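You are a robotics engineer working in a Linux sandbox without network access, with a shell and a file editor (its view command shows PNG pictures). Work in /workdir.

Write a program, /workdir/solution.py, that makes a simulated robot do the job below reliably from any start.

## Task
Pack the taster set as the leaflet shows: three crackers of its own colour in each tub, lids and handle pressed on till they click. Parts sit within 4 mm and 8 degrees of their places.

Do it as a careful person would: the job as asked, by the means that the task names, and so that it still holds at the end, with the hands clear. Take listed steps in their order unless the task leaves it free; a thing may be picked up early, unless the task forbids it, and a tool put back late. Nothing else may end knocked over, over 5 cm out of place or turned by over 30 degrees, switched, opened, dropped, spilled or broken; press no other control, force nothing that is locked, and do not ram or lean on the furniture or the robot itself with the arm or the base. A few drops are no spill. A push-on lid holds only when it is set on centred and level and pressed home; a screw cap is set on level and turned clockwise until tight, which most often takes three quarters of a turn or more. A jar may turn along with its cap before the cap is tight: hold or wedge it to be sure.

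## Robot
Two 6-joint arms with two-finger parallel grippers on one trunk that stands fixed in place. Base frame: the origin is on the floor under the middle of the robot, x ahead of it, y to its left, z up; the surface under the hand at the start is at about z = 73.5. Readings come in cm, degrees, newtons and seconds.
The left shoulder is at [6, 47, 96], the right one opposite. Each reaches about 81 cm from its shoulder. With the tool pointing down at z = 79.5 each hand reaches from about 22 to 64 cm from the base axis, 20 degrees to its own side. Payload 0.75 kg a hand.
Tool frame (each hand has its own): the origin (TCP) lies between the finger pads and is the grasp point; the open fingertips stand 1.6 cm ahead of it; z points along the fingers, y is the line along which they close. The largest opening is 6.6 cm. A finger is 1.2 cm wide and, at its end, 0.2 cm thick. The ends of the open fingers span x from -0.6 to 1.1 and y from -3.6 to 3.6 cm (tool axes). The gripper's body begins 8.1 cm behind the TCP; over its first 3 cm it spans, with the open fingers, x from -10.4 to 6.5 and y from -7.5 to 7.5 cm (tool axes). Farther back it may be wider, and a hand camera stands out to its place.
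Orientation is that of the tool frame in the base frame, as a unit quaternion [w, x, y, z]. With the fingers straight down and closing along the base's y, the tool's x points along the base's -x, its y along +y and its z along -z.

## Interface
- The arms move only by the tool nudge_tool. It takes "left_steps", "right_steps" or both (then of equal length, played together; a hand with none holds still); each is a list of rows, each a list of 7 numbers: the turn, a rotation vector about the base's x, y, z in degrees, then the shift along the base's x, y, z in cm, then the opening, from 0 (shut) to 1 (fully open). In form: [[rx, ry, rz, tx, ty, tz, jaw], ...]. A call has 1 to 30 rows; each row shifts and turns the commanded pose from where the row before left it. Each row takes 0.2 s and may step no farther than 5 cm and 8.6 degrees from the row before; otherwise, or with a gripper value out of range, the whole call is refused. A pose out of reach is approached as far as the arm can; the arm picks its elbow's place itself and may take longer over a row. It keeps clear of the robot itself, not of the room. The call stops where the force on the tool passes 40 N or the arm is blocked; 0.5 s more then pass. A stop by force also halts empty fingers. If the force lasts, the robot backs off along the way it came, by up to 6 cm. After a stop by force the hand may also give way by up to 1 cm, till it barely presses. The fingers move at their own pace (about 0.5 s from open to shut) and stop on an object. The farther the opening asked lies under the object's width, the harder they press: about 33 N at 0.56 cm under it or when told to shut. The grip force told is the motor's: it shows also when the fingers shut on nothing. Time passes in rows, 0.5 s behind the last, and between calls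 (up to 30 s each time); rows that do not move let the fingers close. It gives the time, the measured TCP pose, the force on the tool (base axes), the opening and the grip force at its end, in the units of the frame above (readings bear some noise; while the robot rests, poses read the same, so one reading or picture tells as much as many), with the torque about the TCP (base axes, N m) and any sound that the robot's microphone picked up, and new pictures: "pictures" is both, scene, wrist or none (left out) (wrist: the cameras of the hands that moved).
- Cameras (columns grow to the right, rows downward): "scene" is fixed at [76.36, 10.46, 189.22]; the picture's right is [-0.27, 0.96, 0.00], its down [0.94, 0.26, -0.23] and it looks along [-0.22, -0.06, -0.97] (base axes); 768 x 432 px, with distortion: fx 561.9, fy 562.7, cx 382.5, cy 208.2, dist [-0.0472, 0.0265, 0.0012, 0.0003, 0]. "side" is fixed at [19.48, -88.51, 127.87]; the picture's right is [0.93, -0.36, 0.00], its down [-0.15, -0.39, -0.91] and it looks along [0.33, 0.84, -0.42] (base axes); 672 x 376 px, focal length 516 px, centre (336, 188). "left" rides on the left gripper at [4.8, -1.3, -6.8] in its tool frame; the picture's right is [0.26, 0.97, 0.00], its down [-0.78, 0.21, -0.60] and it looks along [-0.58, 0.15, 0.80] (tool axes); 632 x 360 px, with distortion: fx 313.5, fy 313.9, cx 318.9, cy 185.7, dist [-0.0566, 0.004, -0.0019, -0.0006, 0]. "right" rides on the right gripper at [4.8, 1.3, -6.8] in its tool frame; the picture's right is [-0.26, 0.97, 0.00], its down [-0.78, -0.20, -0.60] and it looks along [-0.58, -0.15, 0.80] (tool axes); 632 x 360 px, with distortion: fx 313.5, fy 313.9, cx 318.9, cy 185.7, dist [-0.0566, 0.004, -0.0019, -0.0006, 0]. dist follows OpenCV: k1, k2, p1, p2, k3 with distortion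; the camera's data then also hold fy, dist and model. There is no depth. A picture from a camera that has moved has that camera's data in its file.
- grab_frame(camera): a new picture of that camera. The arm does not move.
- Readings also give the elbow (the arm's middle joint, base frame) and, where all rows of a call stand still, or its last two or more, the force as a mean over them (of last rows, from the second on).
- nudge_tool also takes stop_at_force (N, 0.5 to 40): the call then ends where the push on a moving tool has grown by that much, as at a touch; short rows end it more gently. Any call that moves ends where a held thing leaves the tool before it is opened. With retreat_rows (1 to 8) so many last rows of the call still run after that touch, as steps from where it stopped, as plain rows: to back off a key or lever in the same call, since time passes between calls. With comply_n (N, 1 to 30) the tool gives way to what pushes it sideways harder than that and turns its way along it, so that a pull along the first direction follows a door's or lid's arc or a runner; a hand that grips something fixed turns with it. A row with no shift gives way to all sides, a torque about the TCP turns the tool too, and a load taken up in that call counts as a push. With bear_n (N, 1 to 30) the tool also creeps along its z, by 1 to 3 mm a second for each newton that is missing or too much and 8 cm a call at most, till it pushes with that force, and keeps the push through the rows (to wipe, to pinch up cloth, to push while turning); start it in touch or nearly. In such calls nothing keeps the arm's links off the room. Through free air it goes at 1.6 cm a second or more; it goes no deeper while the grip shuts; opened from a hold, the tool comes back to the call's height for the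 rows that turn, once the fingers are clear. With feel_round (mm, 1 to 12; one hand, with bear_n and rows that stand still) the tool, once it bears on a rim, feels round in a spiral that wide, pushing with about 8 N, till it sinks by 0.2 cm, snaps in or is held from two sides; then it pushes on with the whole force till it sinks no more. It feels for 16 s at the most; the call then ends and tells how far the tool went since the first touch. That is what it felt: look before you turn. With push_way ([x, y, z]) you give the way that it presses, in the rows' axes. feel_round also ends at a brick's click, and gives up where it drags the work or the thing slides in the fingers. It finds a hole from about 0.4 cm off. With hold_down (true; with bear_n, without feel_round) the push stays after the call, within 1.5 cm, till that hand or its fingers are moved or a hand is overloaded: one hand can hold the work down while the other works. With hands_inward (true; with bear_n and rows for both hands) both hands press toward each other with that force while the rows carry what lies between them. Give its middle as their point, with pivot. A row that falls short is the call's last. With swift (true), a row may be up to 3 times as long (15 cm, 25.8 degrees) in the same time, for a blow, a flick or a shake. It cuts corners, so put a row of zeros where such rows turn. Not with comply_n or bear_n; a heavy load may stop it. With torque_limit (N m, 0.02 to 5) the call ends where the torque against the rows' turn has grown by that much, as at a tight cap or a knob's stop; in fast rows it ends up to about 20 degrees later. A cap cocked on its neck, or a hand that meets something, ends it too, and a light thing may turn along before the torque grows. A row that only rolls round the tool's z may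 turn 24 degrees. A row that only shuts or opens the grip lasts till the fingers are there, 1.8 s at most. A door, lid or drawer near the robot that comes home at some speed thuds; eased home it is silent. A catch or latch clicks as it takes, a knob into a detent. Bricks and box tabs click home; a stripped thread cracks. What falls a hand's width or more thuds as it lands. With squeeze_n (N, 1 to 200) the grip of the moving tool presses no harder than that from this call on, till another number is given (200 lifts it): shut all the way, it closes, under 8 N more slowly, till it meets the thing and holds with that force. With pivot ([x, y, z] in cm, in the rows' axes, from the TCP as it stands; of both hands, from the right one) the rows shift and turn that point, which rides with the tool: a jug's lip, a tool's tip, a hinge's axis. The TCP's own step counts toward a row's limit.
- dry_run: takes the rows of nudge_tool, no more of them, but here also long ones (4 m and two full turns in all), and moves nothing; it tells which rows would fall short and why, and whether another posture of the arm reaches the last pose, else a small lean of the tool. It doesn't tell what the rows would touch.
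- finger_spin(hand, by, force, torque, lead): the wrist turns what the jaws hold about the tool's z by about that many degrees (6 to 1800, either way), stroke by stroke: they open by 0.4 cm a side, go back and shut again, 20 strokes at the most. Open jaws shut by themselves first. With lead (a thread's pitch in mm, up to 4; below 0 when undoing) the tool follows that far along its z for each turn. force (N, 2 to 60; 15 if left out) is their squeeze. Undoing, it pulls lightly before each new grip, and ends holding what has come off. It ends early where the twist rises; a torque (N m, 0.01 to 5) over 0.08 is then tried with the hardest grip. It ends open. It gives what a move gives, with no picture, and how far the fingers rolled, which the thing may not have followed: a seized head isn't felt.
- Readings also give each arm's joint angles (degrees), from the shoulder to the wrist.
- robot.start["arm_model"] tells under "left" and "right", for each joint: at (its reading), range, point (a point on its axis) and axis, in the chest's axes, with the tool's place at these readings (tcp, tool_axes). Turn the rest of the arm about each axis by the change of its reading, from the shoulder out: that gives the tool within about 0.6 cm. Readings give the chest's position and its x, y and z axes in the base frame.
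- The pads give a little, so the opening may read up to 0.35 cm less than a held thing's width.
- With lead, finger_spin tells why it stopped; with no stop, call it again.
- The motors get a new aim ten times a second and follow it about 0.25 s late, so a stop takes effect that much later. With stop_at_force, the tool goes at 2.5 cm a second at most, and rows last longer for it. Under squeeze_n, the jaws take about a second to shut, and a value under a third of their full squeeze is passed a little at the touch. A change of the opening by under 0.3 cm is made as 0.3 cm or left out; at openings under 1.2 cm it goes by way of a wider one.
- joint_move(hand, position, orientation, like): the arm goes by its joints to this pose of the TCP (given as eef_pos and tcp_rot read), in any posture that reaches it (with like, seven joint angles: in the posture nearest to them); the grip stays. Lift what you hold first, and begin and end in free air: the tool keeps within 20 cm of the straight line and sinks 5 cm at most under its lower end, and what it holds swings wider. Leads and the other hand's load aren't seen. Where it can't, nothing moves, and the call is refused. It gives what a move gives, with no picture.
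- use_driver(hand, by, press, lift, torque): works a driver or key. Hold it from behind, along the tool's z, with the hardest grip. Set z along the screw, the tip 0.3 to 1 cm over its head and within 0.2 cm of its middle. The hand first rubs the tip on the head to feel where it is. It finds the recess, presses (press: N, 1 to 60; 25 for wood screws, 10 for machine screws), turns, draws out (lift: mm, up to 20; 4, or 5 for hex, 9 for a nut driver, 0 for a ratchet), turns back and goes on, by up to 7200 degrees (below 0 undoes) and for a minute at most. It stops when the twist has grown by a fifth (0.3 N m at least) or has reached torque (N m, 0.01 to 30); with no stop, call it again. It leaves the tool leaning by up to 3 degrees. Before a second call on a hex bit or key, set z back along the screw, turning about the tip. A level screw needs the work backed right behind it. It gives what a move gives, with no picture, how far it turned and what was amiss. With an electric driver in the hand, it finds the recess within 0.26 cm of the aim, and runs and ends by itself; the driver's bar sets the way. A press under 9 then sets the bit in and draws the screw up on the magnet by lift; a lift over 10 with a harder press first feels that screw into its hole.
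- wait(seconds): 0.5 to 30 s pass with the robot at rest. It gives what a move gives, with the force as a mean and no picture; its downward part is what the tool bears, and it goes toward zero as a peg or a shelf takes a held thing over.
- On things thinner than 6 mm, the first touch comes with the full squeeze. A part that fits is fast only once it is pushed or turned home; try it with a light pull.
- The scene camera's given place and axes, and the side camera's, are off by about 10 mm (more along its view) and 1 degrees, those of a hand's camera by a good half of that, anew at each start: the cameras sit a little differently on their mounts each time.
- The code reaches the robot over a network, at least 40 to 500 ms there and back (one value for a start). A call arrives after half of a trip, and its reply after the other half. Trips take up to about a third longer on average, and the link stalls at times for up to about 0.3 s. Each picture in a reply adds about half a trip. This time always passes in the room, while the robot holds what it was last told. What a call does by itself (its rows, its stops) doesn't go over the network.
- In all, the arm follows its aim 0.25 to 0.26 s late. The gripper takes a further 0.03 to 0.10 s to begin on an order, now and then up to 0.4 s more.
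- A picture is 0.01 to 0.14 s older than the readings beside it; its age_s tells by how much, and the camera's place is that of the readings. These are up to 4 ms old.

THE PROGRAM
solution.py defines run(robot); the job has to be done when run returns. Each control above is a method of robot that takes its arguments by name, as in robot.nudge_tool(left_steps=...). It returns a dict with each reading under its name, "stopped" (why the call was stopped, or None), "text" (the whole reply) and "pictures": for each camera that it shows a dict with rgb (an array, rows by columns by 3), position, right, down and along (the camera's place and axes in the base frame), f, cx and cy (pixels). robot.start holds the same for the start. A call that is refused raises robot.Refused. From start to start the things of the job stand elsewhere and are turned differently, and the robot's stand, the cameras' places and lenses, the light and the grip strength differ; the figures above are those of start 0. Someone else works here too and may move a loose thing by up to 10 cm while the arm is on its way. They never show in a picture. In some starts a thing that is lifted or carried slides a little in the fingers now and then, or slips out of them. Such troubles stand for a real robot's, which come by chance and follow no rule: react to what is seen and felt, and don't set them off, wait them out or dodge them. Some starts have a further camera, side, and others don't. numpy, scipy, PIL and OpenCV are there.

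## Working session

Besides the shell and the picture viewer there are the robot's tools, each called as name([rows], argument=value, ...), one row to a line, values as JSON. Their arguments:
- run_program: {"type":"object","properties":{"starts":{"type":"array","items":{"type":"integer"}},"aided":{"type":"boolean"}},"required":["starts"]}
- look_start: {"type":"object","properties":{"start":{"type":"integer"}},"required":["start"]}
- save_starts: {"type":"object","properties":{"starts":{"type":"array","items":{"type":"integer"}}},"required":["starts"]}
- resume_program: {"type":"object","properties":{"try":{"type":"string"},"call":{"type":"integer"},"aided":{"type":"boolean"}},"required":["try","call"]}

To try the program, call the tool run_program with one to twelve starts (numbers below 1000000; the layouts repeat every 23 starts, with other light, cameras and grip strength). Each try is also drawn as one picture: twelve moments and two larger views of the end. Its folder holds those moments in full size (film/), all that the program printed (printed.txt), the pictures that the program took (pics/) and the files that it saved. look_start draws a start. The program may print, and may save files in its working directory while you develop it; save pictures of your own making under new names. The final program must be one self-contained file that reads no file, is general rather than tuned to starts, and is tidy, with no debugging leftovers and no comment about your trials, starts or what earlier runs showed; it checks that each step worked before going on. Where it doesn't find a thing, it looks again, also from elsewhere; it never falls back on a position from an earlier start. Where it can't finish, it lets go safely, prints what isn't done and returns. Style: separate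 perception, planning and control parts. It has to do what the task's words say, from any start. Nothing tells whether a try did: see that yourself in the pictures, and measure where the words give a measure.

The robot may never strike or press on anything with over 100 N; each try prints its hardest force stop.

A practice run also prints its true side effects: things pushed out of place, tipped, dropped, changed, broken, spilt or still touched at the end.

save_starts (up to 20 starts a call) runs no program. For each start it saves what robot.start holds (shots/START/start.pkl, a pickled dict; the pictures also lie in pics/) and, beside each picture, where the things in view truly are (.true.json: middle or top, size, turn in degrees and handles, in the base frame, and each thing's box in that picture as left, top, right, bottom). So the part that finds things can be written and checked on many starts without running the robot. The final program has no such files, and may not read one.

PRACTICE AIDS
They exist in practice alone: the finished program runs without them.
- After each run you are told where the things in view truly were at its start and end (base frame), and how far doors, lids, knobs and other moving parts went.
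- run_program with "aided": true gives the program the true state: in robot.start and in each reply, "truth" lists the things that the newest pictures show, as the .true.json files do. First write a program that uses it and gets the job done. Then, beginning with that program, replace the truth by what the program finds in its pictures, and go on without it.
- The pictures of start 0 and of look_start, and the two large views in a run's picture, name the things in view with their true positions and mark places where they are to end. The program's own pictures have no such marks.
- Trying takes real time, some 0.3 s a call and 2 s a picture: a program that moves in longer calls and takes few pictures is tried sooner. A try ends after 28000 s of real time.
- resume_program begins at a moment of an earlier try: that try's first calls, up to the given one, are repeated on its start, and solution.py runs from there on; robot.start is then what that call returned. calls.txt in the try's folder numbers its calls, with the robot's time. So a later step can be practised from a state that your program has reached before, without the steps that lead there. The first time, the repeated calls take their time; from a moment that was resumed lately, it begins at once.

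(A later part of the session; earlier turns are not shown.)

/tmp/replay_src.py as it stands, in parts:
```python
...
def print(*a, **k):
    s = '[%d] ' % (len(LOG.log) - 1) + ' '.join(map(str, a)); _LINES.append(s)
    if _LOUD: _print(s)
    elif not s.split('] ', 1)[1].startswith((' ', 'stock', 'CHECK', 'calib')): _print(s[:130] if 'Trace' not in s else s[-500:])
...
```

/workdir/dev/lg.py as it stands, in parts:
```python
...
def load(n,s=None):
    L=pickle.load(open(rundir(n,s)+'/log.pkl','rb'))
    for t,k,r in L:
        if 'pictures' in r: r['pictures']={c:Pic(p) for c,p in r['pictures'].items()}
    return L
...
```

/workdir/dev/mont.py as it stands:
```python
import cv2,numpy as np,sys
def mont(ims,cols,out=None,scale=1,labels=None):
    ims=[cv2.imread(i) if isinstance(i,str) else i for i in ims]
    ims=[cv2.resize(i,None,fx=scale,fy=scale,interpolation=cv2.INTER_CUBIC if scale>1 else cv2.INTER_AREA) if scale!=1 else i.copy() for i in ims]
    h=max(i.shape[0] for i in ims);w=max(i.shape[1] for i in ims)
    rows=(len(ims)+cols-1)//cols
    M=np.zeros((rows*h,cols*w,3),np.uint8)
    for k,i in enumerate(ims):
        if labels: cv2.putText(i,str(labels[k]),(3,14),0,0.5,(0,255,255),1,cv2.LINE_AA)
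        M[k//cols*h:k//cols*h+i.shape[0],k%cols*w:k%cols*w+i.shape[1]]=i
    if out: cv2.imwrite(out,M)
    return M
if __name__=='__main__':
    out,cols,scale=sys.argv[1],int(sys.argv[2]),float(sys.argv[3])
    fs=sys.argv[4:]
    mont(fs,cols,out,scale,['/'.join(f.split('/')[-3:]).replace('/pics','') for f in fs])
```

View /workdir/v/a.png

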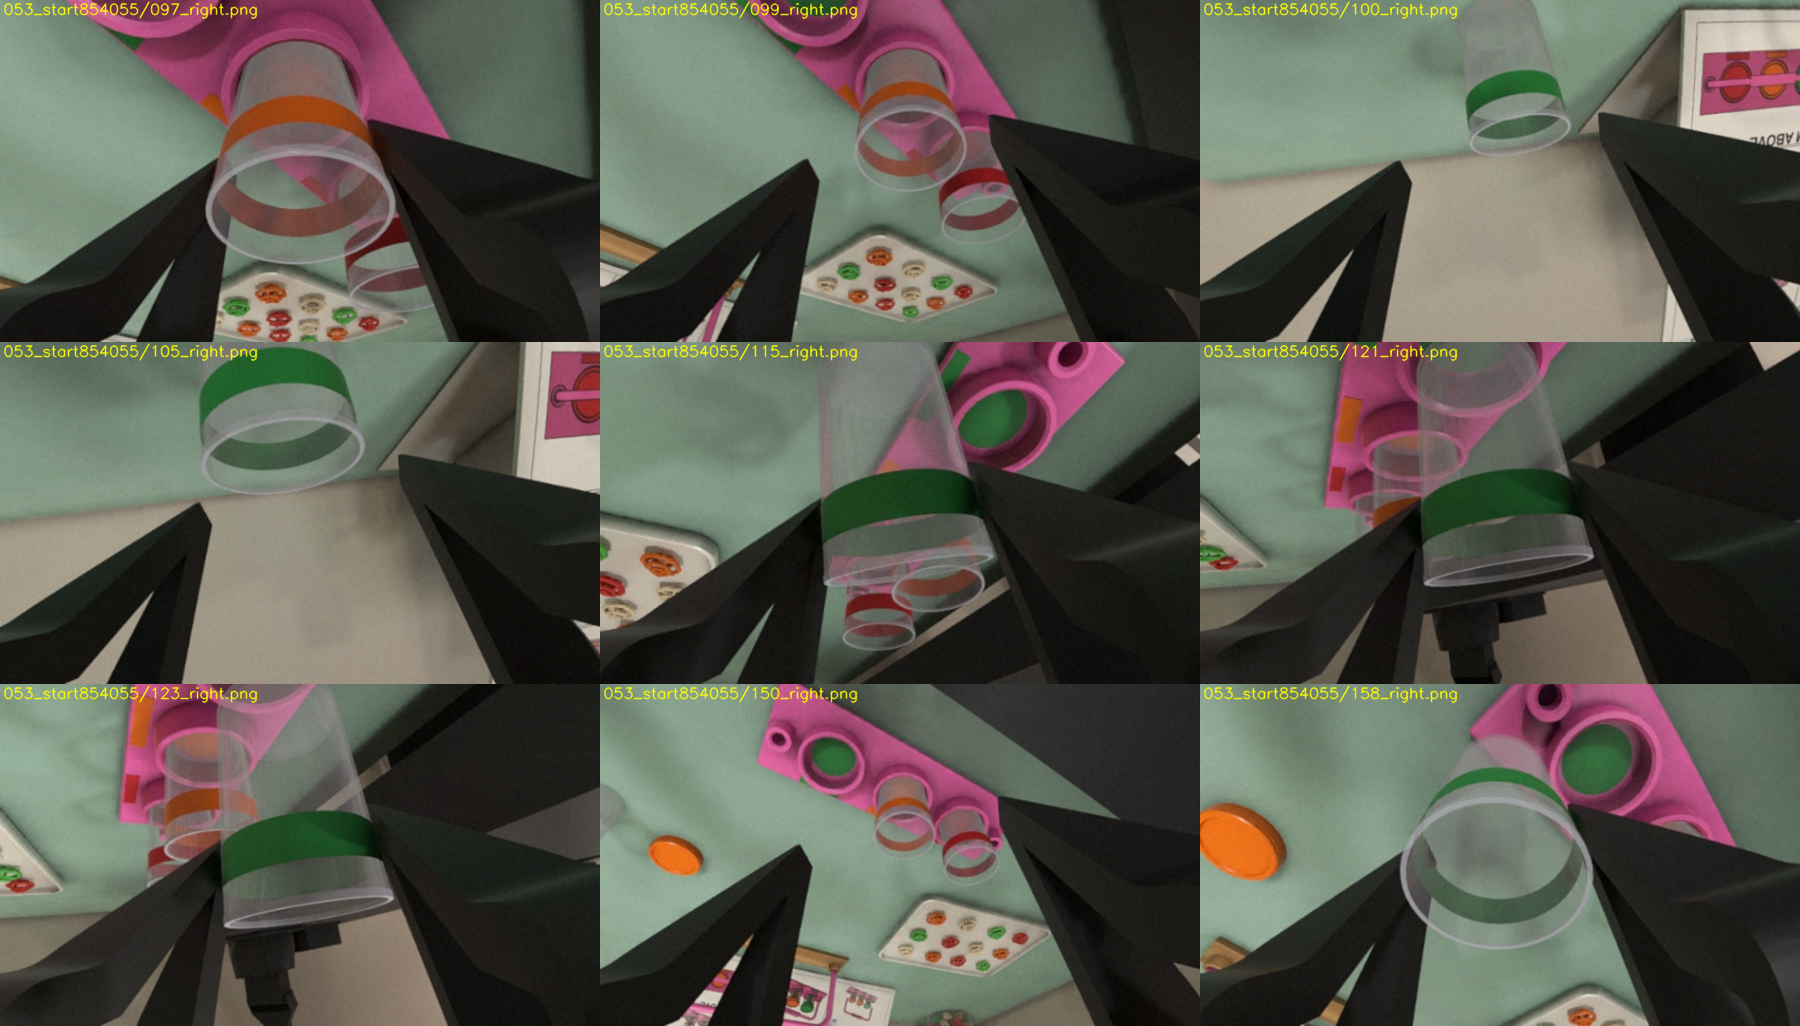

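run_program(starts=[862159,863172,864185,865198,866211,867224,868237,869250,870263,871276,872289,873302])

```text
start 862159: the program ran to its end; ended at 654 s after 357 calls; force stops 0; side effects: none; picture: runs/054_start862159/film.png
truly, at the start (base frame, cm): pink tub carrier middle [48.7, 8.3, 74.7], turned 22.0 degrees; green taster tub middle [48.3, -43.8, 77.1], turned -150.0 degrees; green wheel cracker middle [42.0, 39.5, 74.7], turned -150.0 degrees; green wheel cracker middle [44.3, 26.8, 74.7], turned 123.0 degrees; green wheel cracker middle [54.0, 41.8, 74.7], turned -105.0 degrees; orange taster tub middle [56.6, -6.0, 77.1], turned -130.0 degrees; orange wheel cracker middle [39.2, 28.4, 74.7], turned -113.0 degrees; orange wheel cracker middle [48.9, 43.3, 74.7], turned 69.0 degrees; orange wheel cracker middle [51.2, 31.0, 74.7], turned 53.0 degrees; red taster tub middle [56.3, -24.1, 77.1], turned 23.0 degrees; red wheel cracker middle [43.3, 44.4, 74.7], turned 66.0 degrees; red wheel cracker middle [45.9, 32.6, 74.7], turned -31.0 degrees; red wheel cracker middle [52.4, 36.2, 74.7], turned 156.0 degrees; green taster lid middle [61.9, -35.3, 74.1], turned 16.0 degrees; orange taster lid middle [73.9, -28.4, 74.1], turned -163.0 degrees; red taster lid middle [66.9, -17.8, 74.1], turned -145.0 degrees
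truly, at the end (base frame, cm): pink tub carrier middle [28.8, 2.8, 74.7], turned -90.0 degrees; green taster tub middle [28.9, 9.9, 77.8], turned -85.0 degrees; green wheel cracker middle [28.6, 10.1, 77.1], turned 60.0 degrees; green wheel cracker middle [28.5, 9.6, 75.4], turned -91.0 degrees; green wheel cracker middle [28.9, 9.6, 78.7], turned -156.0 degrees; orange taster tub middle [28.7, 2.7, 77.8], turned -90.0 degrees; orange wheel cracker middle [28.5, 2.3, 75.4], turned -139.0 degrees; orange wheel cracker middle [28.5, 1.7, 78.3], turned -4.0 degrees; orange wheel cracker middle [29.0, 3.5, 77.0], turned 50.0 degrees; red taster tub middle [28.9, -4.3, 77.8], turned 61.0 degrees; red wheel cracker middle [28.1, -4.7, 78.6], turned 21.0 degrees; red wheel cracker middle [28.9, -3.8, 75.4], turned -72.0 degrees; red wheel cracker middle [29.4, -4.2, 77.1], turned 90.0 degrees; green taster lid middle [28.9, 9.9, 81.2], turned 74.0 degrees; orange taster lid middle [28.7, 2.7, 81.2], turned -65.0 degrees; red taster lid middle [28.9, -4.3, 81.2], turned -72.0 degrees
The taster set is packed.

start 863172: the program ran to its end; ended at 878 s after 376 calls; force stops 0; side effects: none; picture: runs/054_start863172/film.png
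truly, at the start (base frame, cm): pink tub carrier middle [41.2, -6.8, 74.7], turned -176.0 degrees; green taster tub middle [64.3, -12.2, 77.1], turned 146.0 degrees; green wheel cracker middle [50.6, 39.3, 74.7], turned -122.0 degrees; green wheel cracker middle [58.5, 29.0, 74.7], turned 151.0 degrees; green wheel cracker middle [60.1, 46.9, 74.7], turned -77.0 degrees; orange taster tub middle [52.1, -41.0, 77.1], turned 174.0 degrees; orange wheel cracker middle [53.2, 28.1, 74.7], turned -86.0 degrees; orange wheel cracker middle [54.9, 45.7, 74.7], turned 97.0 degrees; orange wheel cracker middle [62.6, 35.9, 74.7], turned 81.0 degrees; red taster tub middle [48.1, 13.7, 77.1], turned 129.0 degrees; red wheel cracker middle [49.4, 44.2, 74.7], turned 94.0 degrees; red wheel cracker middle [57.2, 34.9, 74.7], turned -4.0 degrees; red wheel cracker middle [61.3, 41.1, 74.7], turned -177.0 degrees; green taster lid middle [73.2, -22.8, 74.1], turned 39.0 degrees; orange taster lid middle [53.4, -24.4, 74.1], turned 169.0 degrees; red taster lid middle [67.7, -33.1, 74.1], turned -24.0 degrees
truly, at the end (base frame, cm): pink tub carrier middle [29.0, 2.6, 74.7], turned -90.0 degrees; green taster tub middle [28.9, 9.8, 77.8], turned -165.0 degrees; green wheel cracker middle [29.0, 9.2, 77.1], turned -59.0 degrees; green wheel cracker middle [28.8, 10.2, 75.4], turned 127.0 degrees; green wheel cracker middle [28.7, 10.6, 78.5], turned -141.0 degrees; orange taster tub middle [29.0, 2.5, 77.8], turned -128.0 degrees; orange wheel cracker middle [29.0, 2.3, 75.4], turned 33.0 degrees; orange wheel cracker middle [28.8, 3.1, 77.1], turned 37.0 degrees; red taster tub middle [28.9, -4.6, 77.8], turned 98.0 degrees; red wheel cracker middle [28.5, -5.6, 78.9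], turned -24.0 degrees; red wheel cracker middle [29.0, -4.0, 77.1], turned 98.0 degrees; red wheel cracker middle [28.9, -4.7, 75.4], turned 139.0 degrees; green taster lid middle [28.9, 9.8, 81.2], turned 146.0 degrees; orange taster lid middle [29.0, 2.5, 81.2], turned -151.0 degrees; red taster lid middle [28.9, -4.6, 81.2], turned 25.0 degrees; pink carrier handle middle [29.0, 2.6, 80.2], turned -90.0 degrees
The taster set is packed.

start 864185: the program ran to its end; ended at 793 s after 371 calls; force stops 0; side effects: none; picture: runs/054_start864185/film.png
truly, at the start (base frame, cm): pink tub carrier middle [55.1, 8.9, 74.7], turned -87.0 degrees; green taster tub middle [62.5, -23.9, 77.1], turned 62.0 degrees; green wheel cracker middle [49.4, 42.1, 74.7], turned -141.0 degrees; green wheel cracker middle [53.6, 29.8, 74.7], turned 131.0 degrees; green wheel cracker middle [60.9, 46.1, 74.7], turned -97.0 degrees; orange taster tub middle [74.2, -38.9, 77.1], turned 146.0 degrees; orange wheel cracker middle [48.3, 30.6, 74.7], turned -105.0 degrees; orange wheel cracker middle [55.6, 46.8, 74.7], turned 78.0 degrees; orange wheel cracker middle [59.7, 34.9, 74.7], turned 61.0 degrees; red taster tub middle [48.4, -12.8, 77.1], turned -56.0 degrees; red wheel cracker middle [50.0, 47.1, 74.7], turned 75.0 degrees; red wheel cracker middle [54.2, 35.8, 74.7], turned -23.0 degrees; red wheel cracker middle [60.1, 40.3, 74.7], turned 164.0 degrees; green taster lid middle [63.7, -39.0, 74.1], turned 14.0 degrees; orange taster lid middle [41.8, 7.9, 74.1], turned 36.0 degrees; red taster lid middle [34.9, -27.7, 74.1], turned -167.0 degrees
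truly, at the end (base frame, cm): pink tub carrier middle [29.1, 2.6, 74.7], turned -90.0 degrees; green taster tub middle [29.2, 9.8, 77.8], turned 110.0 degrees; green wheel cracker middle [29.0, 9.2, 77.1], turned -132.0 degrees; green wheel cracker middle [29.0, 10.3, 75.4], turned -71.0 degrees; green wheel cracker middle [29.5, 10.6, 78.5], turned 173.0 degrees; orange taster tub middle [29.1, 2.4, 77.8], turned -118.0 degrees; orange wheel cracker middle [28.8, 2.5, 75.4], turned -143.0 degrees; orange wheel cracker middle [29.1, 1.9, 78.7], turned 22.0 degrees; orange wheel cracker middle [29.6, 2.5, 77.1], turned 77.0 degrees; red taster tub middle [29.1, -4.6, 77.8], turned -35.0 degrees; red wheel cracker middle [28.9, -5.1, 77.1], turned 143.0 degrees; red wheel cracker middle [28.8, -4.6, 75.4], turned -76.0 degrees; red wheel cracker middle [29.6, -3.6, 78.9], turned 148.0 degrees; green taster lid middle [29.2, 9.8, 81.2], turned 69.0 degrees; orange taster lid middle [29.1, 2.4, 81.2], turned 18.0 degrees; red taster lid middle [29.1, -4.6, 81.2], turned -139.0 degrees
The taster set is packed.

start 865198: the program ran to its end; ended at 653 s after 364 calls; force stops 0; side effects: none; picture: runs/054_start865198/film.png
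truly, at the start (base frame, cm): pink tub carrier middle [58.0, -0.4, 74.7], turned -90.0 degrees; green taster tub middle [38.3, -26.1, 77.1], turned -18.0 degrees; green wheel cracker middle [51.1, 41.7, 74.7], turned -162.0 degrees; green wheel cracker middle [50.7, 28.8, 74.7], turned 111.0 degrees; green wheel cracker middle [63.3, 41.4, 74.7], turned -117.0 degrees; orange taster tub middle [57.6, -19.1, 77.1], turned 8.0 degrees; orange wheel cracker middle [46.0, 31.5, 74.7], turned -126.0 degrees; orange wheel cracker middle [58.6, 43.9, 74.7], turned 57.0 degrees; orange wheel cracker middle [58.2, 31.4, 74.7], turned 41.0 degrees; red taster tub middle [44.8, -1.9, 77.1], turned -71.0 degrees; red wheel cracker middle [53.4, 46.3, 74.7], turned 54.0 degrees; red wheel cracker middle [53.4, 34.2, 74.7], turned -44.0 degrees; red wheel cracker middle [60.5, 36.3, 74.7], turned 143.0 degrees; green taster lid middle [38.0, -15.1, 74.1], turned 120.0 degrees; orange taster lid middle [55.6, -46.6, 74.1], turned 37.0 degrees; red taster lid middle [58.7, -29.3, 74.1], turned 137.0 degrees
truly, at the end (base frame, cm): pink tub carrier middle [30.8, 2.7, 74.7], turned -103.0 degrees; green taster tub middle [32.4, 9.6, 77.8], turned -23.0 degrees; green wheel cracker middle [32.3, 10.2, 75.4], turned 118.0 degrees; green wheel cracker middle [32.9, 10.3, 77.6], turned 163.0 degrees; green wheel cracker middle [32.2, 8.6, 77.3], turned 174.0 degrees; orange taster tub middle [30.8, 2.6, 77.8], turned 43.0 degrees; orange wheel cracker middle [31.3, 2.7, 75.4], turned 132.0 degrees; orange wheel cracker middle [31.7, 2.6, 78.5], turned -9.0 degrees; orange wheel cracker middle [30.0, 2.3, 77.0], turned -69.0 degrees; red taster tub middle [29.3, -4.3, 77.8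], turned -60.0 degrees; red wheel cracker middle [29.1, -5.1, 78.5], turned -14.0 degrees; red wheel cracker middle [28.8, -4.5, 75.4], turned -90.0 degrees; red wheel cracker middle [29.6, -3.7, 77.1], turned 93.0 degrees; green taster lid middle [32.4, 9.6, 81.2], turned 104.0 degrees; orange taster lid middle [30.8, 2.6, 81.2], turned 97.0 degrees; red taster lid middle [29.3, -4.3, 81.2], turned -179.0 degrees
The taster set is packed.

start 866211: the program ran to its end; ended at 639 s after 362 calls; force stops 0; side effects: none; picture: runs/054_start866211/film.png
truly, at the start (base frame, cm): pink tub carrier middle [40.5, -1.7, 74.7], turned -165.0 degrees; green taster tub middle [33.7, -15.5, 77.1], turned 43.0 degrees; green wheel cracker middle [40.0, 30.2, 74.7], turned -120.0 degrees; green wheel cracker middle [48.2, 20.2, 74.7], turned 152.0 degrees; green wheel cracker middle [49.3, 38.0, 74.7], turned -76.0 degrees; orange taster tub middle [57.3, -26.6, 77.1], turned -145.0 degrees; orange wheel cracker middle [43.0, 19.1, 74.7], turned -84.0 degrees; orange wheel cracker middle [44.1, 36.8, 74.7], turned 99.0 degrees; orange wheel cracker middle [52.1, 27.2, 74.7], turned 82.0 degrees; red taster tub middle [47.8, -21.3, 77.1], turned -174.0 degrees; red wheel cracker middle [38.7, 35.1, 74.7], turned 96.0 degrees; red wheel cracker middle [46.7, 26.0, 74.7], turned -2.0 degrees; red wheel cracker middle [50.6, 32.3, 74.7], turned -175.0 degrees; green taster lid middle [59.8, -35.6, 74.1], turned -107.0 degrees; orange taster lid middle [48.1, -38.8, 74.1], turned 133.0 degrees; red taster lid middle [69.5, -25.9, 74.1], turned -3.0 degrees
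truly, at the end (base frame, cm): pink tub carrier middle [27.2, 3.1, 74.7], turned -90.0 degrees; green taster tub middle [27.2, 10.2, 77.8], turned 62.0 degrees; green wheel cracker middle [26.6, 9.6, 76.0], turned -170.0 degrees; green wheel cracker middle [27.8, 10.9, 76.0], turned 129.0 degrees; green wheel cracker middle [26.6, 10.5, 78.1], turned -149.0 degrees; orange taster tub middle [27.3, 3.0, 77.8], turned -103.0 degrees; orange wheel cracker middle [27.0, 3.4, 75.4], turned -110.0 degrees; orange wheel cracker middle [26.7, 3.7, 78.5], turned 55.0 degrees; orange wheel cracker middle [27.6, 2.5, 77.1], turned 55.0 degrees; red taster tub middle [27.0, -4.1, 77.8], turned -142.0 degrees; red wheel cracker middle [27.1, -4.1, 78.7], turned 47.0 degrees; red wheel cracker middle [26.8, -4.5, 75.4], turned -46.0 degrees; red wheel cracker middle [26.7, -3.7, 77.1], turned -136.0 degrees; green taster lid middle [27.2, 10.2, 81.2], turned -50.0 degrees; orange taster lid middle [27.3, 3.0, 81.2], turned -171.0 degrees; red taster lid middle [27.0, -4.1, 81.2], turned 54.0 degrees
The taster set is packed.

start 867224: the program ran to its end; ended at 693 s after 353 calls; force stops 0; side effects: none; picture: runs/054_start867224/film.png
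truly, at the start (base frame, cm): pink tub carrier middle [55.6, 0.8, 74.7], turned -96.0 degrees; green taster tub middle [35.8, 3.0, 77.1], turned 21.0 degrees; green wheel cracker middle [42.4, 39.7, 74.7], turned -130.0 degrees; green wheel cracker middle [48.7, 28.4, 74.7], turned 142.0 degrees; green wheel cracker middle [52.9, 45.8, 74.7], turned -86.0 degrees; orange taster tub middle [67.3, -29.8, 77.1], turned -76.0 degrees; orange wheel cracker middle [43.3, 28.2, 74.7], turned -94.0 degrees; orange wheel cracker middle [47.6, 45.4, 74.7], turned 88.0 degrees; orange wheel cracker middle [53.8, 34.6, 74.7], turned 72.0 degrees; red taster tub middle [43.2, -5.5, 77.1], turned -9.0 degrees; red wheel cracker middle [41.9, 44.7, 74.7], turned 85.0 degrees; red wheel cracker middle [48.2, 34.4, 74.7], turned -12.0 degrees; red wheel cracker middle [53.2, 39.9, 74.7], turned 175.0 degrees; green taster lid middle [40.0, -18.6, 74.1], turned 119.0 degrees; orange taster lid middle [37.1, -33.0, 74.1], turned 58.0 degrees; red taster lid middle [53.0, -18.6, 74.1], turned 156.0 degrees
truly, at the end (base frame, cm): pink tub carrier middle [27.4, 0.0, 74.7], turned -82.0 degrees; green taster tub middle [26.4, 7.2, 77.8], turned 25.0 degrees; green wheel cracker middle [27.3, 7.1, 76.0], turned -97.0 degrees; green wheel cracker middle [25.4, 7.3, 76.0], turned 78.0 degrees; green wheel cracker middle [26.0, 7.5, 78.1], turned -145.0 degrees; orange taster tub middle [27.3, 0.1, 77.8], turned -2.0 degrees; orange wheel cracker middle [27.4, -0.3, 75.4], turned -140.0 degrees; orange wheel cracker middle [27.9, -0.3, 78.7], turned 26.0 degrees; orange wheel cracker middle [27.3, 0.6, 77.1], turned 44.0 degrees; red taster tub middle [28.3, -7.0, 77.8], turned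 5.0 degrees; red wheel cracker middle [28.1, -7.5, 75.4], turned 41.0 degrees; red wheel cracker middle [29.0, -6.2, 77.3], turned -46.0 degrees; red wheel cracker middle [28.2, -7.8, 77.6], turned 141.0 degrees; green taster lid middle [26.4, 7.2, 81.2], turned 147.0 degrees; orange taster lid middle [27.3, 0.1, 81.2], turned 100.0 degrees; red taster lid middle [28.3, -7.0, 81.2], turned -174.0 degrees
The taster set is packed.

start 868237: the program ran to its end; ended at 766 s after 396 calls; force stops 0; side effects: none; picture: runs/054_start868237/film.png
truly, at the start (base frame, cm): pink tub carrier middle [48.5, 3.4, 74.7], turned 31.0 degrees; green taster tub middle [63.9, -37.6, 77.1], turned -165.0 degrees; green wheel cracker middle [44.8, 37.4, 74.7], turned -161.0 degrees; green wheel cracker middle [44.7, 24.5, 74.7], turned 112.0 degrees; green wheel cracker middle [57.0, 37.4, 74.7], turned -116.0 degrees; orange taster tub middle [39.2, -21.4, 77.1], turned -111.0 degrees; orange wheel cracker middle [40.0, 27.0, 74.7], turned -124.0 degrees; orange wheel cracker middle [52.3, 39.8, 74.7], turned 58.0 degrees; orange wheel cracker middle [52.2, 27.3, 74.7], turned 42.0 degrees; red taster tub middle [75.2, -35.9, 77.1], turned -24.0 degrees; red wheel cracker middle [47.0, 42.0, 74.7], turned 55.0 degrees; red wheel cracker middle [47.3, 29.9, 74.7], turned -42.0 degrees; red wheel cracker middle [54.4, 32.2, 74.7], turned 145.0 degrees; green taster lid middle [48.4, -12.9, 74.1], turned -35.0 degrees; orange taster lid middle [53.0, -30.7, 74.1], turned -107.0 degrees; red taster lid middle [65.0, -18.6, 74.1], turned 80.0 degrees
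truly, at the end (base frame, cm): pink tub carrier middle [28.5, 2.7, 74.7], turned -91.0 degrees; green taster tub middle [28.6, 9.8, 77.8], turned -106.0 degrees; green wheel cracker middle [29.0, 9.3, 77.1], turned 103.0 degrees; green wheel cracker middle [28.4, 10.2, 75.4], turned 84.0 degrees; green wheel cracker middle [28.1, 10.5, 78.5], turned -156.0 degrees; orange taster tub middle [28.4, 2.6, 77.8], turned -84.0 degrees; orange wheel cracker middle [29.2, 3.1, 76.0], turned 124.0 degrees; orange wheel cracker middle [27.9, 1.9, 76.0], turned -54.0 degrees; orange wheel cracker middle [27.9, 2.2, 78.2], turned 11.0 degrees; red taster tub middle [28.5, -4.6, 77.8], turned 100.0 degrees; red wheel cracker middle [28.5, -4.5, 78.7], turned -2.0 degrees; red wheel cracker middle [28.5, -4.5, 75.4], turned -87.0 degrees; red wheel cracker middle [28.0, -4.4, 77.1], turned -54.0 degrees; green taster lid middle [28.6, 9.8, 81.2], turned -6.0 degrees; orange taster lid middle [28.4, 2.6, 81.2], turned -60.0 degrees; red taster lid middle [28.5, -4.6, 81.2], turned 113.0 degrees
Packing the red tub: the red tub is not to be seen in the hand.
The taster set is packed.

start 869250: the program ran to its end; ended at 798 s after 352 calls; force stops 0; side effects: none; picture: runs/054_start869250/film.png
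truly, at the start (base frame, cm): pink tub carrier middle [44.2, -5.1, 74.7], turned -6.0 degrees; green taster tub middle [50.5, -23.5, 77.1], turned -12.0 degrees; green wheel cracker middle [41.9, 25.0, 74.7], turned -137.0 degrees; green wheel cracker middle [46.9, 13.0, 74.7], turned 135.0 degrees; green wheel cracker middle [53.1, 29.8, 74.7], turned -93.0 degrees; orange taster tub middle [34.5, -30.5, 77.1], turned -106.0 degrees; orange wheel cracker middle [41.6, 13.5, 74.7], turned -101.0 degrees; orange wheel cracker middle [47.8, 30.1, 74.7], turned 81.0 degrees; orange wheel cracker middle [52.7, 18.6, 74.7], turned 65.0 degrees; red taster tub middle [72.8, -30.4, 77.1], turned -22.0 degrees; red wheel cracker middle [42.1, 30.0, 74.7], turned 79.0 degrees; red wheel cracker middle [47.2, 19.0, 74.7], turned -19.0 degrees; red wheel cracker middle [52.8, 23.9, 74.7], turned 168.0 degrees; green taster lid middle [50.4, -36.4, 74.1], turned 166.0 degrees; orange taster lid middle [60.4, -18.1, 74.1], turned 45.0 degrees; red taster lid middle [62.7, -30.7, 74.1], turned -54.0 degrees
truly, at the end (base frame, cm): pink tub carrier middle [29.0, 2.5, 74.7], turned 90.0 degrees; green taster tub middle [29.1, -4.5, 77.8], turned 23.0 degrees; green wheel cracker middle [29.0, -3.7, 77.5], turned 178.0 degrees; green wheel cracker middle [28.8, -4.9, 75.4], turned 119.0 degrees; green wheel cracker middle [29.5, -5.5, 78.4], turned -164.0 degrees; orange taster tub middle [29.0, 2.4, 77.8], turned -72.0 degrees; orange wheel cracker middle [29.2, 3.3, 76.0], turned 123.0 degrees; orange wheel cracker middle [29.1, 2.1, 78.1], turned 51.0 degrees; orange wheel cracker middle [28.8, 1.6, 76.0], turned 26.0 degrees; red taster tub middle [29.0, 9.6, 77.8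], turned 44.0 degrees; red wheel cracker middle [29.0, 8.6, 77.6], turned 2.0 degrees; red wheel cracker middle [29.1, 9.2, 75.4], turned -51.0 degrees; red wheel cracker middle [28.7, 10.6, 77.5], turned -160.0 degrees; green taster lid middle [29.1, -4.5, 81.2], turned -147.0 degrees; orange taster lid middle [29.0, 2.4, 81.2], turned 81.0 degrees; red taster lid middle [29.0, 9.6, 81.2], turned -3.0 degrees
The taster set is packed.

start 870263: the program ran to its end; ended at 679 s after 361 calls; force stops 0; side effects: none; picture: runs/054_start870263/film.png
truly, at the start (base frame, cm): pink tub carrier middle [54.8, -3.5, 74.7], turned -84.0 degrees; green taster tub middle [35.3, -21.6, 77.1], turned -74.0 degrees; green wheel cracker middle [41.3, 29.0, 74.7], turned -130.0 degrees; green wheel cracker middle [47.7, 17.7, 74.7], turned 142.0 degrees; green wheel cracker middle [51.8, 35.1, 74.7], turned -86.0 degrees; orange taster tub middle [50.1, -41.8, 77.1], turned 57.0 degrees; orange wheel cracker middle [42.3, 17.5, 74.7], turned -94.0 degrees; orange wheel cracker middle [46.5, 34.8, 74.7], turned 89.0 degrees; orange wheel cracker middle [52.7, 23.9, 74.7], turned 72.0 degrees; red taster tub middle [40.9, -8.6, 77.1], turned 153.0 degrees; red wheel cracker middle [40.8, 34.0, 74.7], turned 86.0 degrees; red wheel cracker middle [47.2, 23.7, 74.7], turned -12.0 degrees; red wheel cracker middle [52.1, 29.3, 74.7], turned 175.0 degrees; green taster lid middle [61.2, -40.7, 74.1], turned -93.0 degrees; orange taster lid middle [73.7, -29.4, 74.1], turned -171.0 degrees; red taster lid middle [55.3, -28.4, 74.1], turned -123.0 degrees
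truly, at the end (base frame, cm): pink tub carrier middle [30.9, 3.3, 74.7], turned -90.0 degrees; green taster tub middle [31.0, 10.5, 77.8], turned -12.0 degrees; green wheel cracker middle [30.4, 11.2, 77.6], turned -159.0 degrees; green wheel cracker middle [30.6, 10.8, 75.4], turned 177.0 degrees; green wheel cracker middle [31.2, 9.5, 77.4], turned -147.0 degrees; orange taster tub middle [30.9, 3.4, 77.8], turned 114.0 degrees; orange wheel cracker middle [31.1, 2.9, 75.4], turned -112.0 degrees; orange wheel cracker middle [31.0, 2.5, 78.7], turned 29.0 degrees; orange wheel cracker middle [30.7, 4.1, 77.1], turned -15.0 degrees; red taster tub middle [31.1, -3.9, 77.8], turned 165.0 degrees; red wheel cracker middle [30.6, -4.8, 78.1], turned 16.0 degrees; red wheel cracker middle [30.8, -4.4, 75.4], turned -45.0 degrees; red wheel cracker middle [31.4, -3.1, 77.0], turned -153.0 degrees; green taster lid middle [31.0, 10.5, 81.2], turned -33.0 degrees; orange taster lid middle [80.1, -30.1, 74.1], turned -171.0 degrees; red taster lid middle [31.1, -3.9, 81.2], turned -84.0 degrees
Packing the orange lid: there is no way to move the orange lid.
Packing the orange lid: there is no way to move the orange lid.
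Packing the orange lid: there is no way to move the orange lid.
Packing the orange lid: there is no way to move the orange lid.
Not done. Not packed: orange lid, pink handle.

start 871276: the program ran to its end; ended at 721 s after 378 calls; force stops 0; side effects: none; picture: runs/054_start871276/film.png
truly, at the start (base frame, cm): pink tub carrier middle [48.0, 7.0, 74.7], turned 166.0 degrees; green taster tub middle [48.0, -27.0, 77.1], turned -109.0 degrees; green wheel cracker middle [54.2, 40.5, 74.7], turned -139.0 degrees; green wheel cracker middle [58.7, 28.4, 74.7], turned 133.0 degrees; green wheel cracker middle [65.5, 44.9, 74.7], turned -95.0 degrees; orange taster tub middle [49.3, -42.6, 77.1], turned -132.0 degrees; orange wheel cracker middle [53.4, 29.0, 74.7], turned -103.0 degrees; orange wheel cracker middle [60.2, 45.4, 74.7], turned 80.0 degrees; orange wheel cracker middle [64.7, 33.8, 74.7], turned 63.0 degrees; red taster tub middle [45.2, -11.8, 77.1], turned 145.0 degrees; red wheel cracker middle [54.5, 45.6, 74.7], turned 77.0 degrees; red wheel cracker middle [59.2, 34.4, 74.7], turned -21.0 degrees; red wheel cracker middle [64.9, 39.1, 74.7], turned 166.0 degrees; green taster lid middle [71.9, -32.0, 74.1], turned 122.0 degrees; orange taster lid middle [57.4, -6.8, 74.1], turned 162.0 degrees; red taster lid middle [66.3, -18.7, 74.1], turned -160.0 degrees
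truly, at the end (base frame, cm): pink tub carrier middle [28.2, 2.4, 74.7], turned 90.0 degrees; green taster tub middle [28.2, -4.6, 77.8], turned -68.0 degrees; green wheel cracker middle [27.5, -5.0, 77.0], turned -17.0 degrees; green wheel cracker middle [28.6, -4.3, 75.4], turned 63.0 degrees; green wheel cracker middle [29.1, -4.6, 78.6], turned -163.0 degrees; orange taster tub middle [28.3, 2.3, 77.8], turned -72.0 degrees; orange wheel cracker middle [28.6, 2.7, 75.4], turned -113.0 degrees; orange wheel cracker middle [29.0, 2.8, 78.5], turned -6.0 degrees; orange wheel cracker middle [27.8, 2.0, 77.1], turned -31.0 degrees; red taster tub middle [28.3, 9.6, 77.8], turned -175.0 degrees; red wheel cracker middle [28.3, 8.8, 78.5], turned 21.0 degrees; red wheel cracker middle [28.1, 9.7, 75.4], turned -68.0 degrees; red wheel cracker middle [28.3, 10.2, 77.1], turned 113.0 degrees; green taster lid middle [28.2, -4.6, 81.2], turned -118.0 degrees; orange taster lid middle [28.3, 2.3, 81.2], turned -170.0 degrees; red taster lid middle [28.3, 9.6, 81.2], turned -118.0 degrees
Packing the red tub: the pink carrier has slipped out of the fingers.
The taster set is packed.

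start 872289: the program ran to its end; ended at 785 s after 365 calls; force stops 0; side effects: none; picture: runs/054_start872289/film.png
truly, at the start (base frame, cm): pink tub carrier middle [54.8, -1.3, 74.7], turned -89.0 degrees; green taster tub middle [70.9, -30.9, 77.1], turned 28.0 degrees; green wheel cracker middle [53.1, 38.5, 74.7], turned -138.0 degrees; green wheel cracker middle [57.9, 26.5, 74.7], turned 134.0 degrees; green wheel cracker middle [64.3, 43.2, 74.7], turned -94.0 degrees; orange taster tub middle [66.5, -19.9, 77.1], turned 37.0 degrees; orange wheel cracker middle [52.5, 27.0, 74.7], turned -102.0 degrees; orange wheel cracker middle [59.0, 43.5, 74.7], turned 81.0 degrees; orange wheel cracker middle [63.7, 32.0, 74.7], turned 64.0 degrees; red taster tub middle [57.8, -21.8, 77.1], turned -107.0 degrees; red wheel cracker middle [53.3, 43.6, 74.7], turned 78.0 degrees; red wheel cracker middle [58.2, 32.5, 74.7], turned -20.0 degrees; red wheel cracker middle [63.9, 37.3, 74.7], turned 167.0 degrees; green taster lid middle [51.6, -30.9, 74.1], turned 21.0 degrees; orange taster lid middle [43.2, -0.9, 74.1], turned 32.0 degrees; red taster lid middle [44.8, -20.5, 74.1], turned -32.0 degrees
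truly, at the end (base frame, cm): pink tub carrier middle [30.1, 2.4, 74.7], turned -90.0 degrees; green taster tub middle [30.2, 9.5, 77.8], turned 92.0 degrees; green wheel cracker middle [30.2, 8.9, 77.0], turned 143.0 degrees; green wheel cracker middle [30.1, 10.0, 75.4], turned 29.0 degrees; green wheel cracker middle [30.6, 10.1, 78.7], turned -149.0 degrees; orange taster tub middle [30.1, 2.3, 77.8], turned 95.0 degrees; orange wheel cracker middle [29.5, 2.8, 77.0], turned -143.0 degrees; orange wheel cracker middle [30.4, 1.9, 75.4], turned 24.0 degrees; orange wheel cracker middle [31.0, 1.7, 78.4], turned 38.0 degrees; red taster tub middle [30.0, -4.8, 77.8], turned -73.0 degrees; red wheel cracker middle [29.6, -5.7, 77.6], turned -17.0 degrees; red wheel cracker middle [30.4, -3.8, 77.4], turned -37.0 degrees; red wheel cracker middle [29.7, -5.2, 75.4], turned 166.0 degrees; green taster lid middle [30.2, 9.5, 81.2], turned 79.0 degrees; orange taster lid middle [30.1, 2.3, 81.2], turned 45.0 degrees; red taster lid middle [30.0, -4.8, 81.2], turned -7.0 degrees
The taster set is packed.

start 873302: the program ran to its end; ended at 697 s after 374 calls; force stops 0; side effects: none; picture: runs/054_start873302/film.png
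truly, at the start (base frame, cm): pink tub carrier middle [45.3, 3.0, 74.7], turned 178.0 degrees; green taster tub middle [42.6, -25.7, 77.1], turned 43.0 degrees; green wheel cracker middle [44.6, 33.2, 74.7], turned -163.0 degrees; green wheel cracker middle [43.8, 20.2, 74.7], turned 109.0 degrees; green wheel cracker middle [56.7, 32.6, 74.7], turned -119.0 degrees; orange taster tub middle [50.4, -37.4, 77.1], turned -163.0 degrees; orange wheel cracker middle [39.2, 23.0, 74.7], turned -127.0 degrees; orange wheel cracker middle [52.1, 35.2, 74.7], turned 56.0 degrees; orange wheel cracker middle [51.4, 22.7, 74.7], turned 39.0 degrees; red taster tub middle [54.5, -26.7, 77.1], turned 42.0 degrees; red wheel cracker middle [47.0, 37.7, 74.7], turned 53.0 degrees; red wheel cracker middle [46.7, 25.6, 74.7], turned -45.0 degrees; red wheel cracker middle [53.8, 27.5, 74.7], turned 142.0 degrees; green taster lid middle [69.8, -39.4, 74.1], turned 50.0 degrees; orange taster lid middle [68.8, -17.4, 74.1], turned 1.0 degrees; red taster lid middle [45.6, -9.9, 74.1], turned -35.0 degrees
truly, at the end (base frame, cm): pink tub carrier middle [28.8, 2.6, 74.7], turned 89.0 degrees; green taster tub middle [28.8, -4.6, 77.8], turned 75.0 degrees; green wheel cracker middle [29.5, -5.0, 77.0], turned 74.0 degrees; green wheel cracker middle [28.5, -4.2, 75.4], turned -64.0 degrees; green wheel cracker middle [28.0, -4.1, 78.4], turned -155.0 degrees; orange taster tub middle [28.8, 2.5, 77.8], turned -111.0 degrees; orange wheel cracker middle [29.3, 1.7, 78.5], turned -160.0 degrees; orange wheel cracker middle [29.0, 2.2, 75.4], turned 96.0 degrees; orange wheel cracker middle [28.4, 3.0, 77.1], turned 9.0 degrees; red taster tub middle [28.9, 9.6, 77.8], turned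 87.0 degrees; red wheel cracker middle [28.9, 9.9, 78.7], turned 6.0 degrees; red wheel cracker middle [28.8, 9.0, 77.1], turned -77.0 degrees; red wheel cracker middle [29.3, 9.6, 75.4], turned 3.0 degrees; green taster lid middle [28.8, -4.6, 81.2], turned 105.0 degrees; orange taster lid middle [28.8, 2.4, 81.2], turned 65.0 degrees; red taster lid middle [28.9, 9.6, 81.2], turned -10.0 degrees
Packing the red tub: the carrier is not where it was.
The taster set is packed.
```

```bash
cd /workdir && python dev/mont.py v/a.png 4 0.7 runs/054_*/film/11_*.png; ls runs/054_start870263/pics | grep png | tr '\n' ' ' | cut -c1-3000; echo; ls runs/054_start870263/film; echo; ls runs/054_start863172/pics | grep png | tr '\n' ' ' | cut -c1-3000
```

```text
000_left.png 000_right.png 000_scene.png 000_side.png 003_scene.png 004_left.png 006_left.png 007_left.png 008_left.png 010_left.png 011_left.png 013_left.png 014_left.png 015_left.png 018_right.png 019_right.png 021_right.png 022_right.png 024_right.png 025_right.png 027_right.png 028_right.png 029_right.png 031_right.png 032_right.png 033_right.png 036_right.png 047_right.png 049_right.png 050_right.png 051_right.png 054_left.png 056_left.png 057_left.png 060_right.png 063_right.png 068_right.png 076_right.png 080_right.png 082_right.png 083_right.png 086_right.png 090_right.png 094_right.png 097_right.png 099_right.png 101_right.png 103_right.png 108_right.png 113_right.png 117_right.png 119_right.png 121_left.png 124_left.png 129_left.png 136_left.png 142_left.png 143_left.png 145_left.png 150_left.png 153_left.png 158_left.png 160_left.png 162_left.png 166_left.png 172_left.png 177_left.png 178_left.png 181_left.png 185_left.png 188_left.png 194_left.png 195_left.png 197_left.png 201_left.png 205_left.png 210_left.png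 211_left.png 213_left.png 218_left.png 221_left.png 226_left.png 227_left.png 230_left.png 234_left.png 239_left.png 245_left.png 246_left.png 248_left.png 252_left.png 256_left.png 261_left.png 262_left.png 264_left.png 268_left.png 272_left.png 277_left.png 279_right.png 281_right.png 286_right.png 290_right.png 294_right.png 306_right.png 310_left.png 312_left.png 313_left.png 314_left.png 316_right.png 317_right.png 318_right.png 319_right.png 320_right.png 321_right.png 323_left.png 326_right.png 327_right.png 330_right.png 334_right.png 341_right.png 345_right.png 354_left.png 355_left.png 356_left.png 358_left.png 360_right.png 361_right.png 362_right.png 363_right.png 364_right.png 365_right.png 367_left.png 369_right.png 373_left.png 374_left.png 375_left.png 376_left.png 378_right.png 379_right.png 380_right.png 381_right.png 382_right.png 383_right.png 385_left.png 387_right.png 391_left.png 392_left.png 393_left.png 394_left.png 396_right.png 397_right.png 398_right.png 399_right.png 400_right.png 401_right.png 403_left.png 406_right.png 

00_0s.png
01_22s.png
02_69s.png
03_96s.png
04_121s.png
05_160s.png
06_224s.png
07_281s.png
08_351s.png
09_435s.png
10_598s.png
11_679s.png

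000_left.png 000_right.png 000_scene.png 000_side.png 003_scene.png 004_left.png 006_left.png 007_left.png 009_left.png 010_left.png 012_left.png 013_left.png 015_left.png 016_left.png 019_right.png 021_right.png 022_right.png 024_right.png 025_right.png 027_right.png 028_right.png 030_right.png 031_right.png 033_right.png 034_right.png 035_right.png 038_right.png 048_right.png 050_right.png 051_right.png 052_right.png 055_left.png 057_left.png 058_left.png 061_right.png 064_right.png 074_right.png 080_right.png 083_right.png 086_right.png 087_right.png 091_right.png 095_right.png 099_right.png 102_right.png 105_right.png 107_left.png 111_left.png 115_left.png 119_left.png 122_left.png 124_left.png 125_left.png 128_left.png 132_left.png 139_left.png 145_left.png 146_left.png 149_left.png 155_left.png 159_left.png 164_left.png 165_left.png 167_left.png 172_left.png 175_left.png 181_left.png 182_left.png 186_left.png 191_left.png 195_left.png 201_left.png 202_left.png 205_left.png 209_left.png 213_left.png 218_left.png 219_left.png 221_left.png 227_left.png 233_left.png 239_left.png 240_left.png 242_left.png 247_left.png 254_left.png 259_left.png 260_left.png 262_left.png 268_left.png 271_left.png 276_left.png 277_left.png 281_left.png 287_left.png 291_left.png 297_left.png 299_right.png 301_right.png 309_right.png 314_right.png 318_right.png 330_right.png 332_right.png 336_right.png 341_right.png 346_right.png 357_right.png 362_right.png 366_right.png 370_right.png 374_right.png 385_left.png 386_left.png 394_right.png 407_left.png 408_left.png 409_left.png 422_left.png 424_right.png 
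```

View /workdir/runs/054_start870263/film.png

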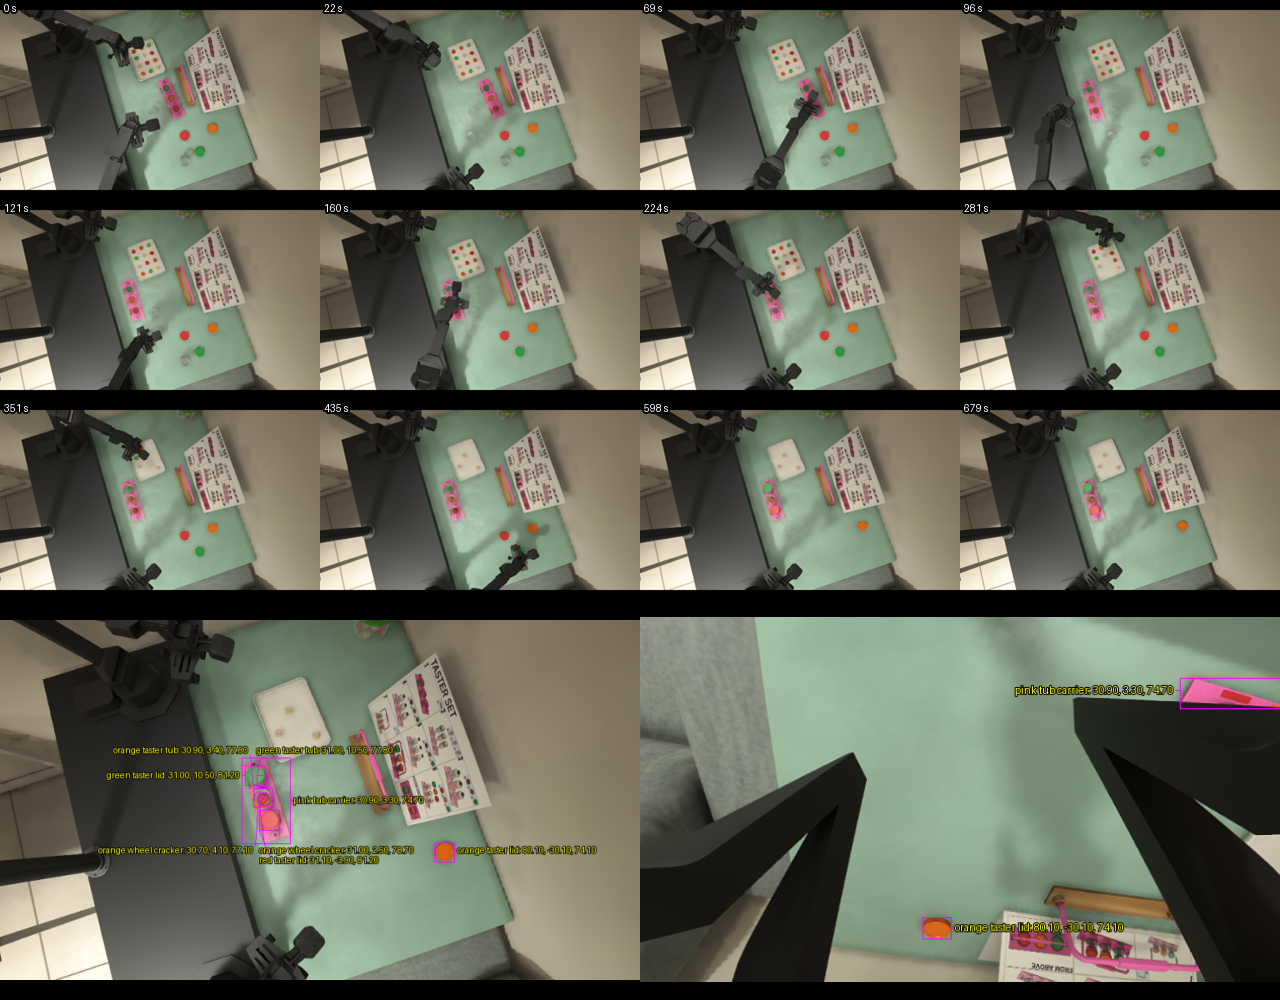

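View /workdir/v/a.png

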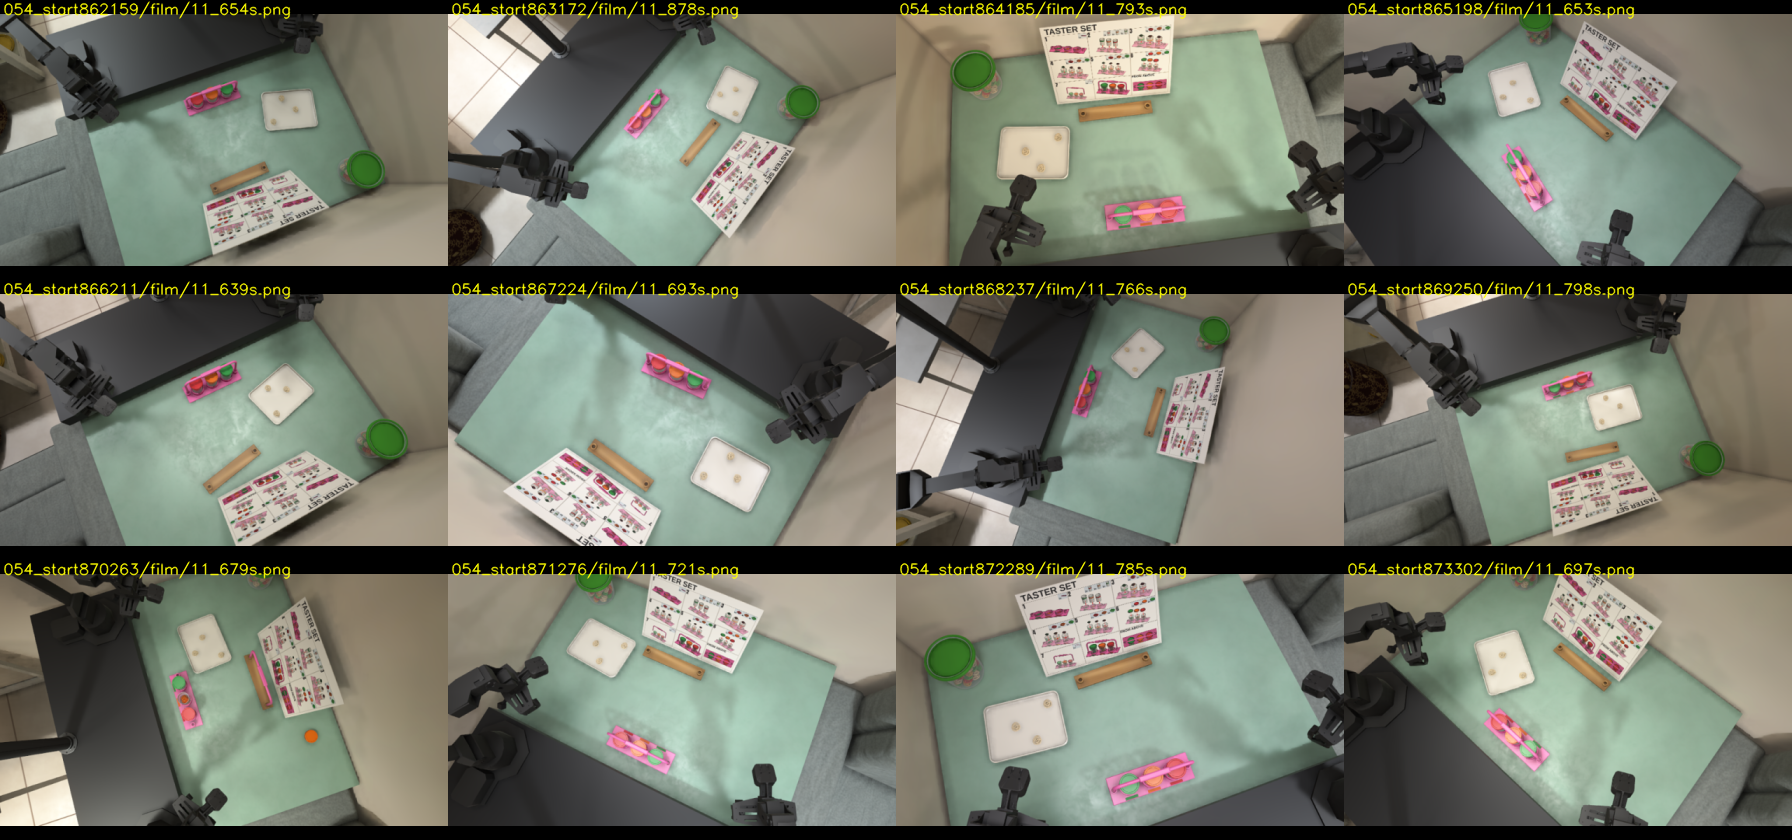

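```bash
cd /workdir && python dev/mont.py v/a.png 3 0.95 runs/054_start870263/pics/{281,294,306,316,317,318}_right.png runs/054_start863172/pics/{297_left,309_right,336_right}.png; sed -n 245,275p runs/054_start870263/calls.txt | tr '\n' ';'; python - <<'EOF'
import json
for n in (279,281,286,290,294,306):
    j=json.load(open(f'/workdir/runs/054_start870263/pics/{n}_right.json')); print(n,j.get('position'),j.get('along'))
EOF
```

```text
245 434.9 s nudge_tool;246 435.9 s nudge_tool;247 441.4 s nudge_tool;248 442.5 s nudge_tool;249 444.1 s nudge_tool;250 445.7 s nudge_tool;251 446.5 s nudge_tool;252 448.2 s nudge_tool;253 449.2 s nudge_tool;254 450.0 s nudge_tool;255 451.6 s nudge_tool;256 455.8 s nudge_tool;257 458.8 s nudge_tool;258 460.4 s nudge_tool;259 462.0 s nudge_tool;260 463.4 s nudge_tool;261 464.4 s nudge_tool;262 465.4 s nudge_tool;263 466.4 s nudge_tool;264 467.4 s nudge_tool;265 470.5 s nudge_tool;266 475.0 s nudge_tool;267 476.3 s nudge_tool;268 480.4 s nudge_tool;269 481.2 s joint_move;270 483.4 s nudge_tool;271 485.3 s nudge_tool;272 487.8 s nudge_tool;273 489.7 s nudge_tool;274 491.3 s nudge_tool;275 493.6 s nudge_tool;279 [50.88, -41.47, 85.2] [0.8331, -0.0277, -0.5525]
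281 [54.14, -41.12, 82.41] [0.831, -0.0231, -0.5559]
286 [30.56, 1.06, 91.97] [0.3925, 0.6904, -0.6077]
290 [27.57, 4.11, 88.63] [0.4179, 0.7175, -0.5573]
294 [26.0, 0.61, 92.67] [0.4188, 0.7169, -0.5574]
306 [59.92, -32.54, 82.98] [0.9462, 0.1094, -0.3045]
```

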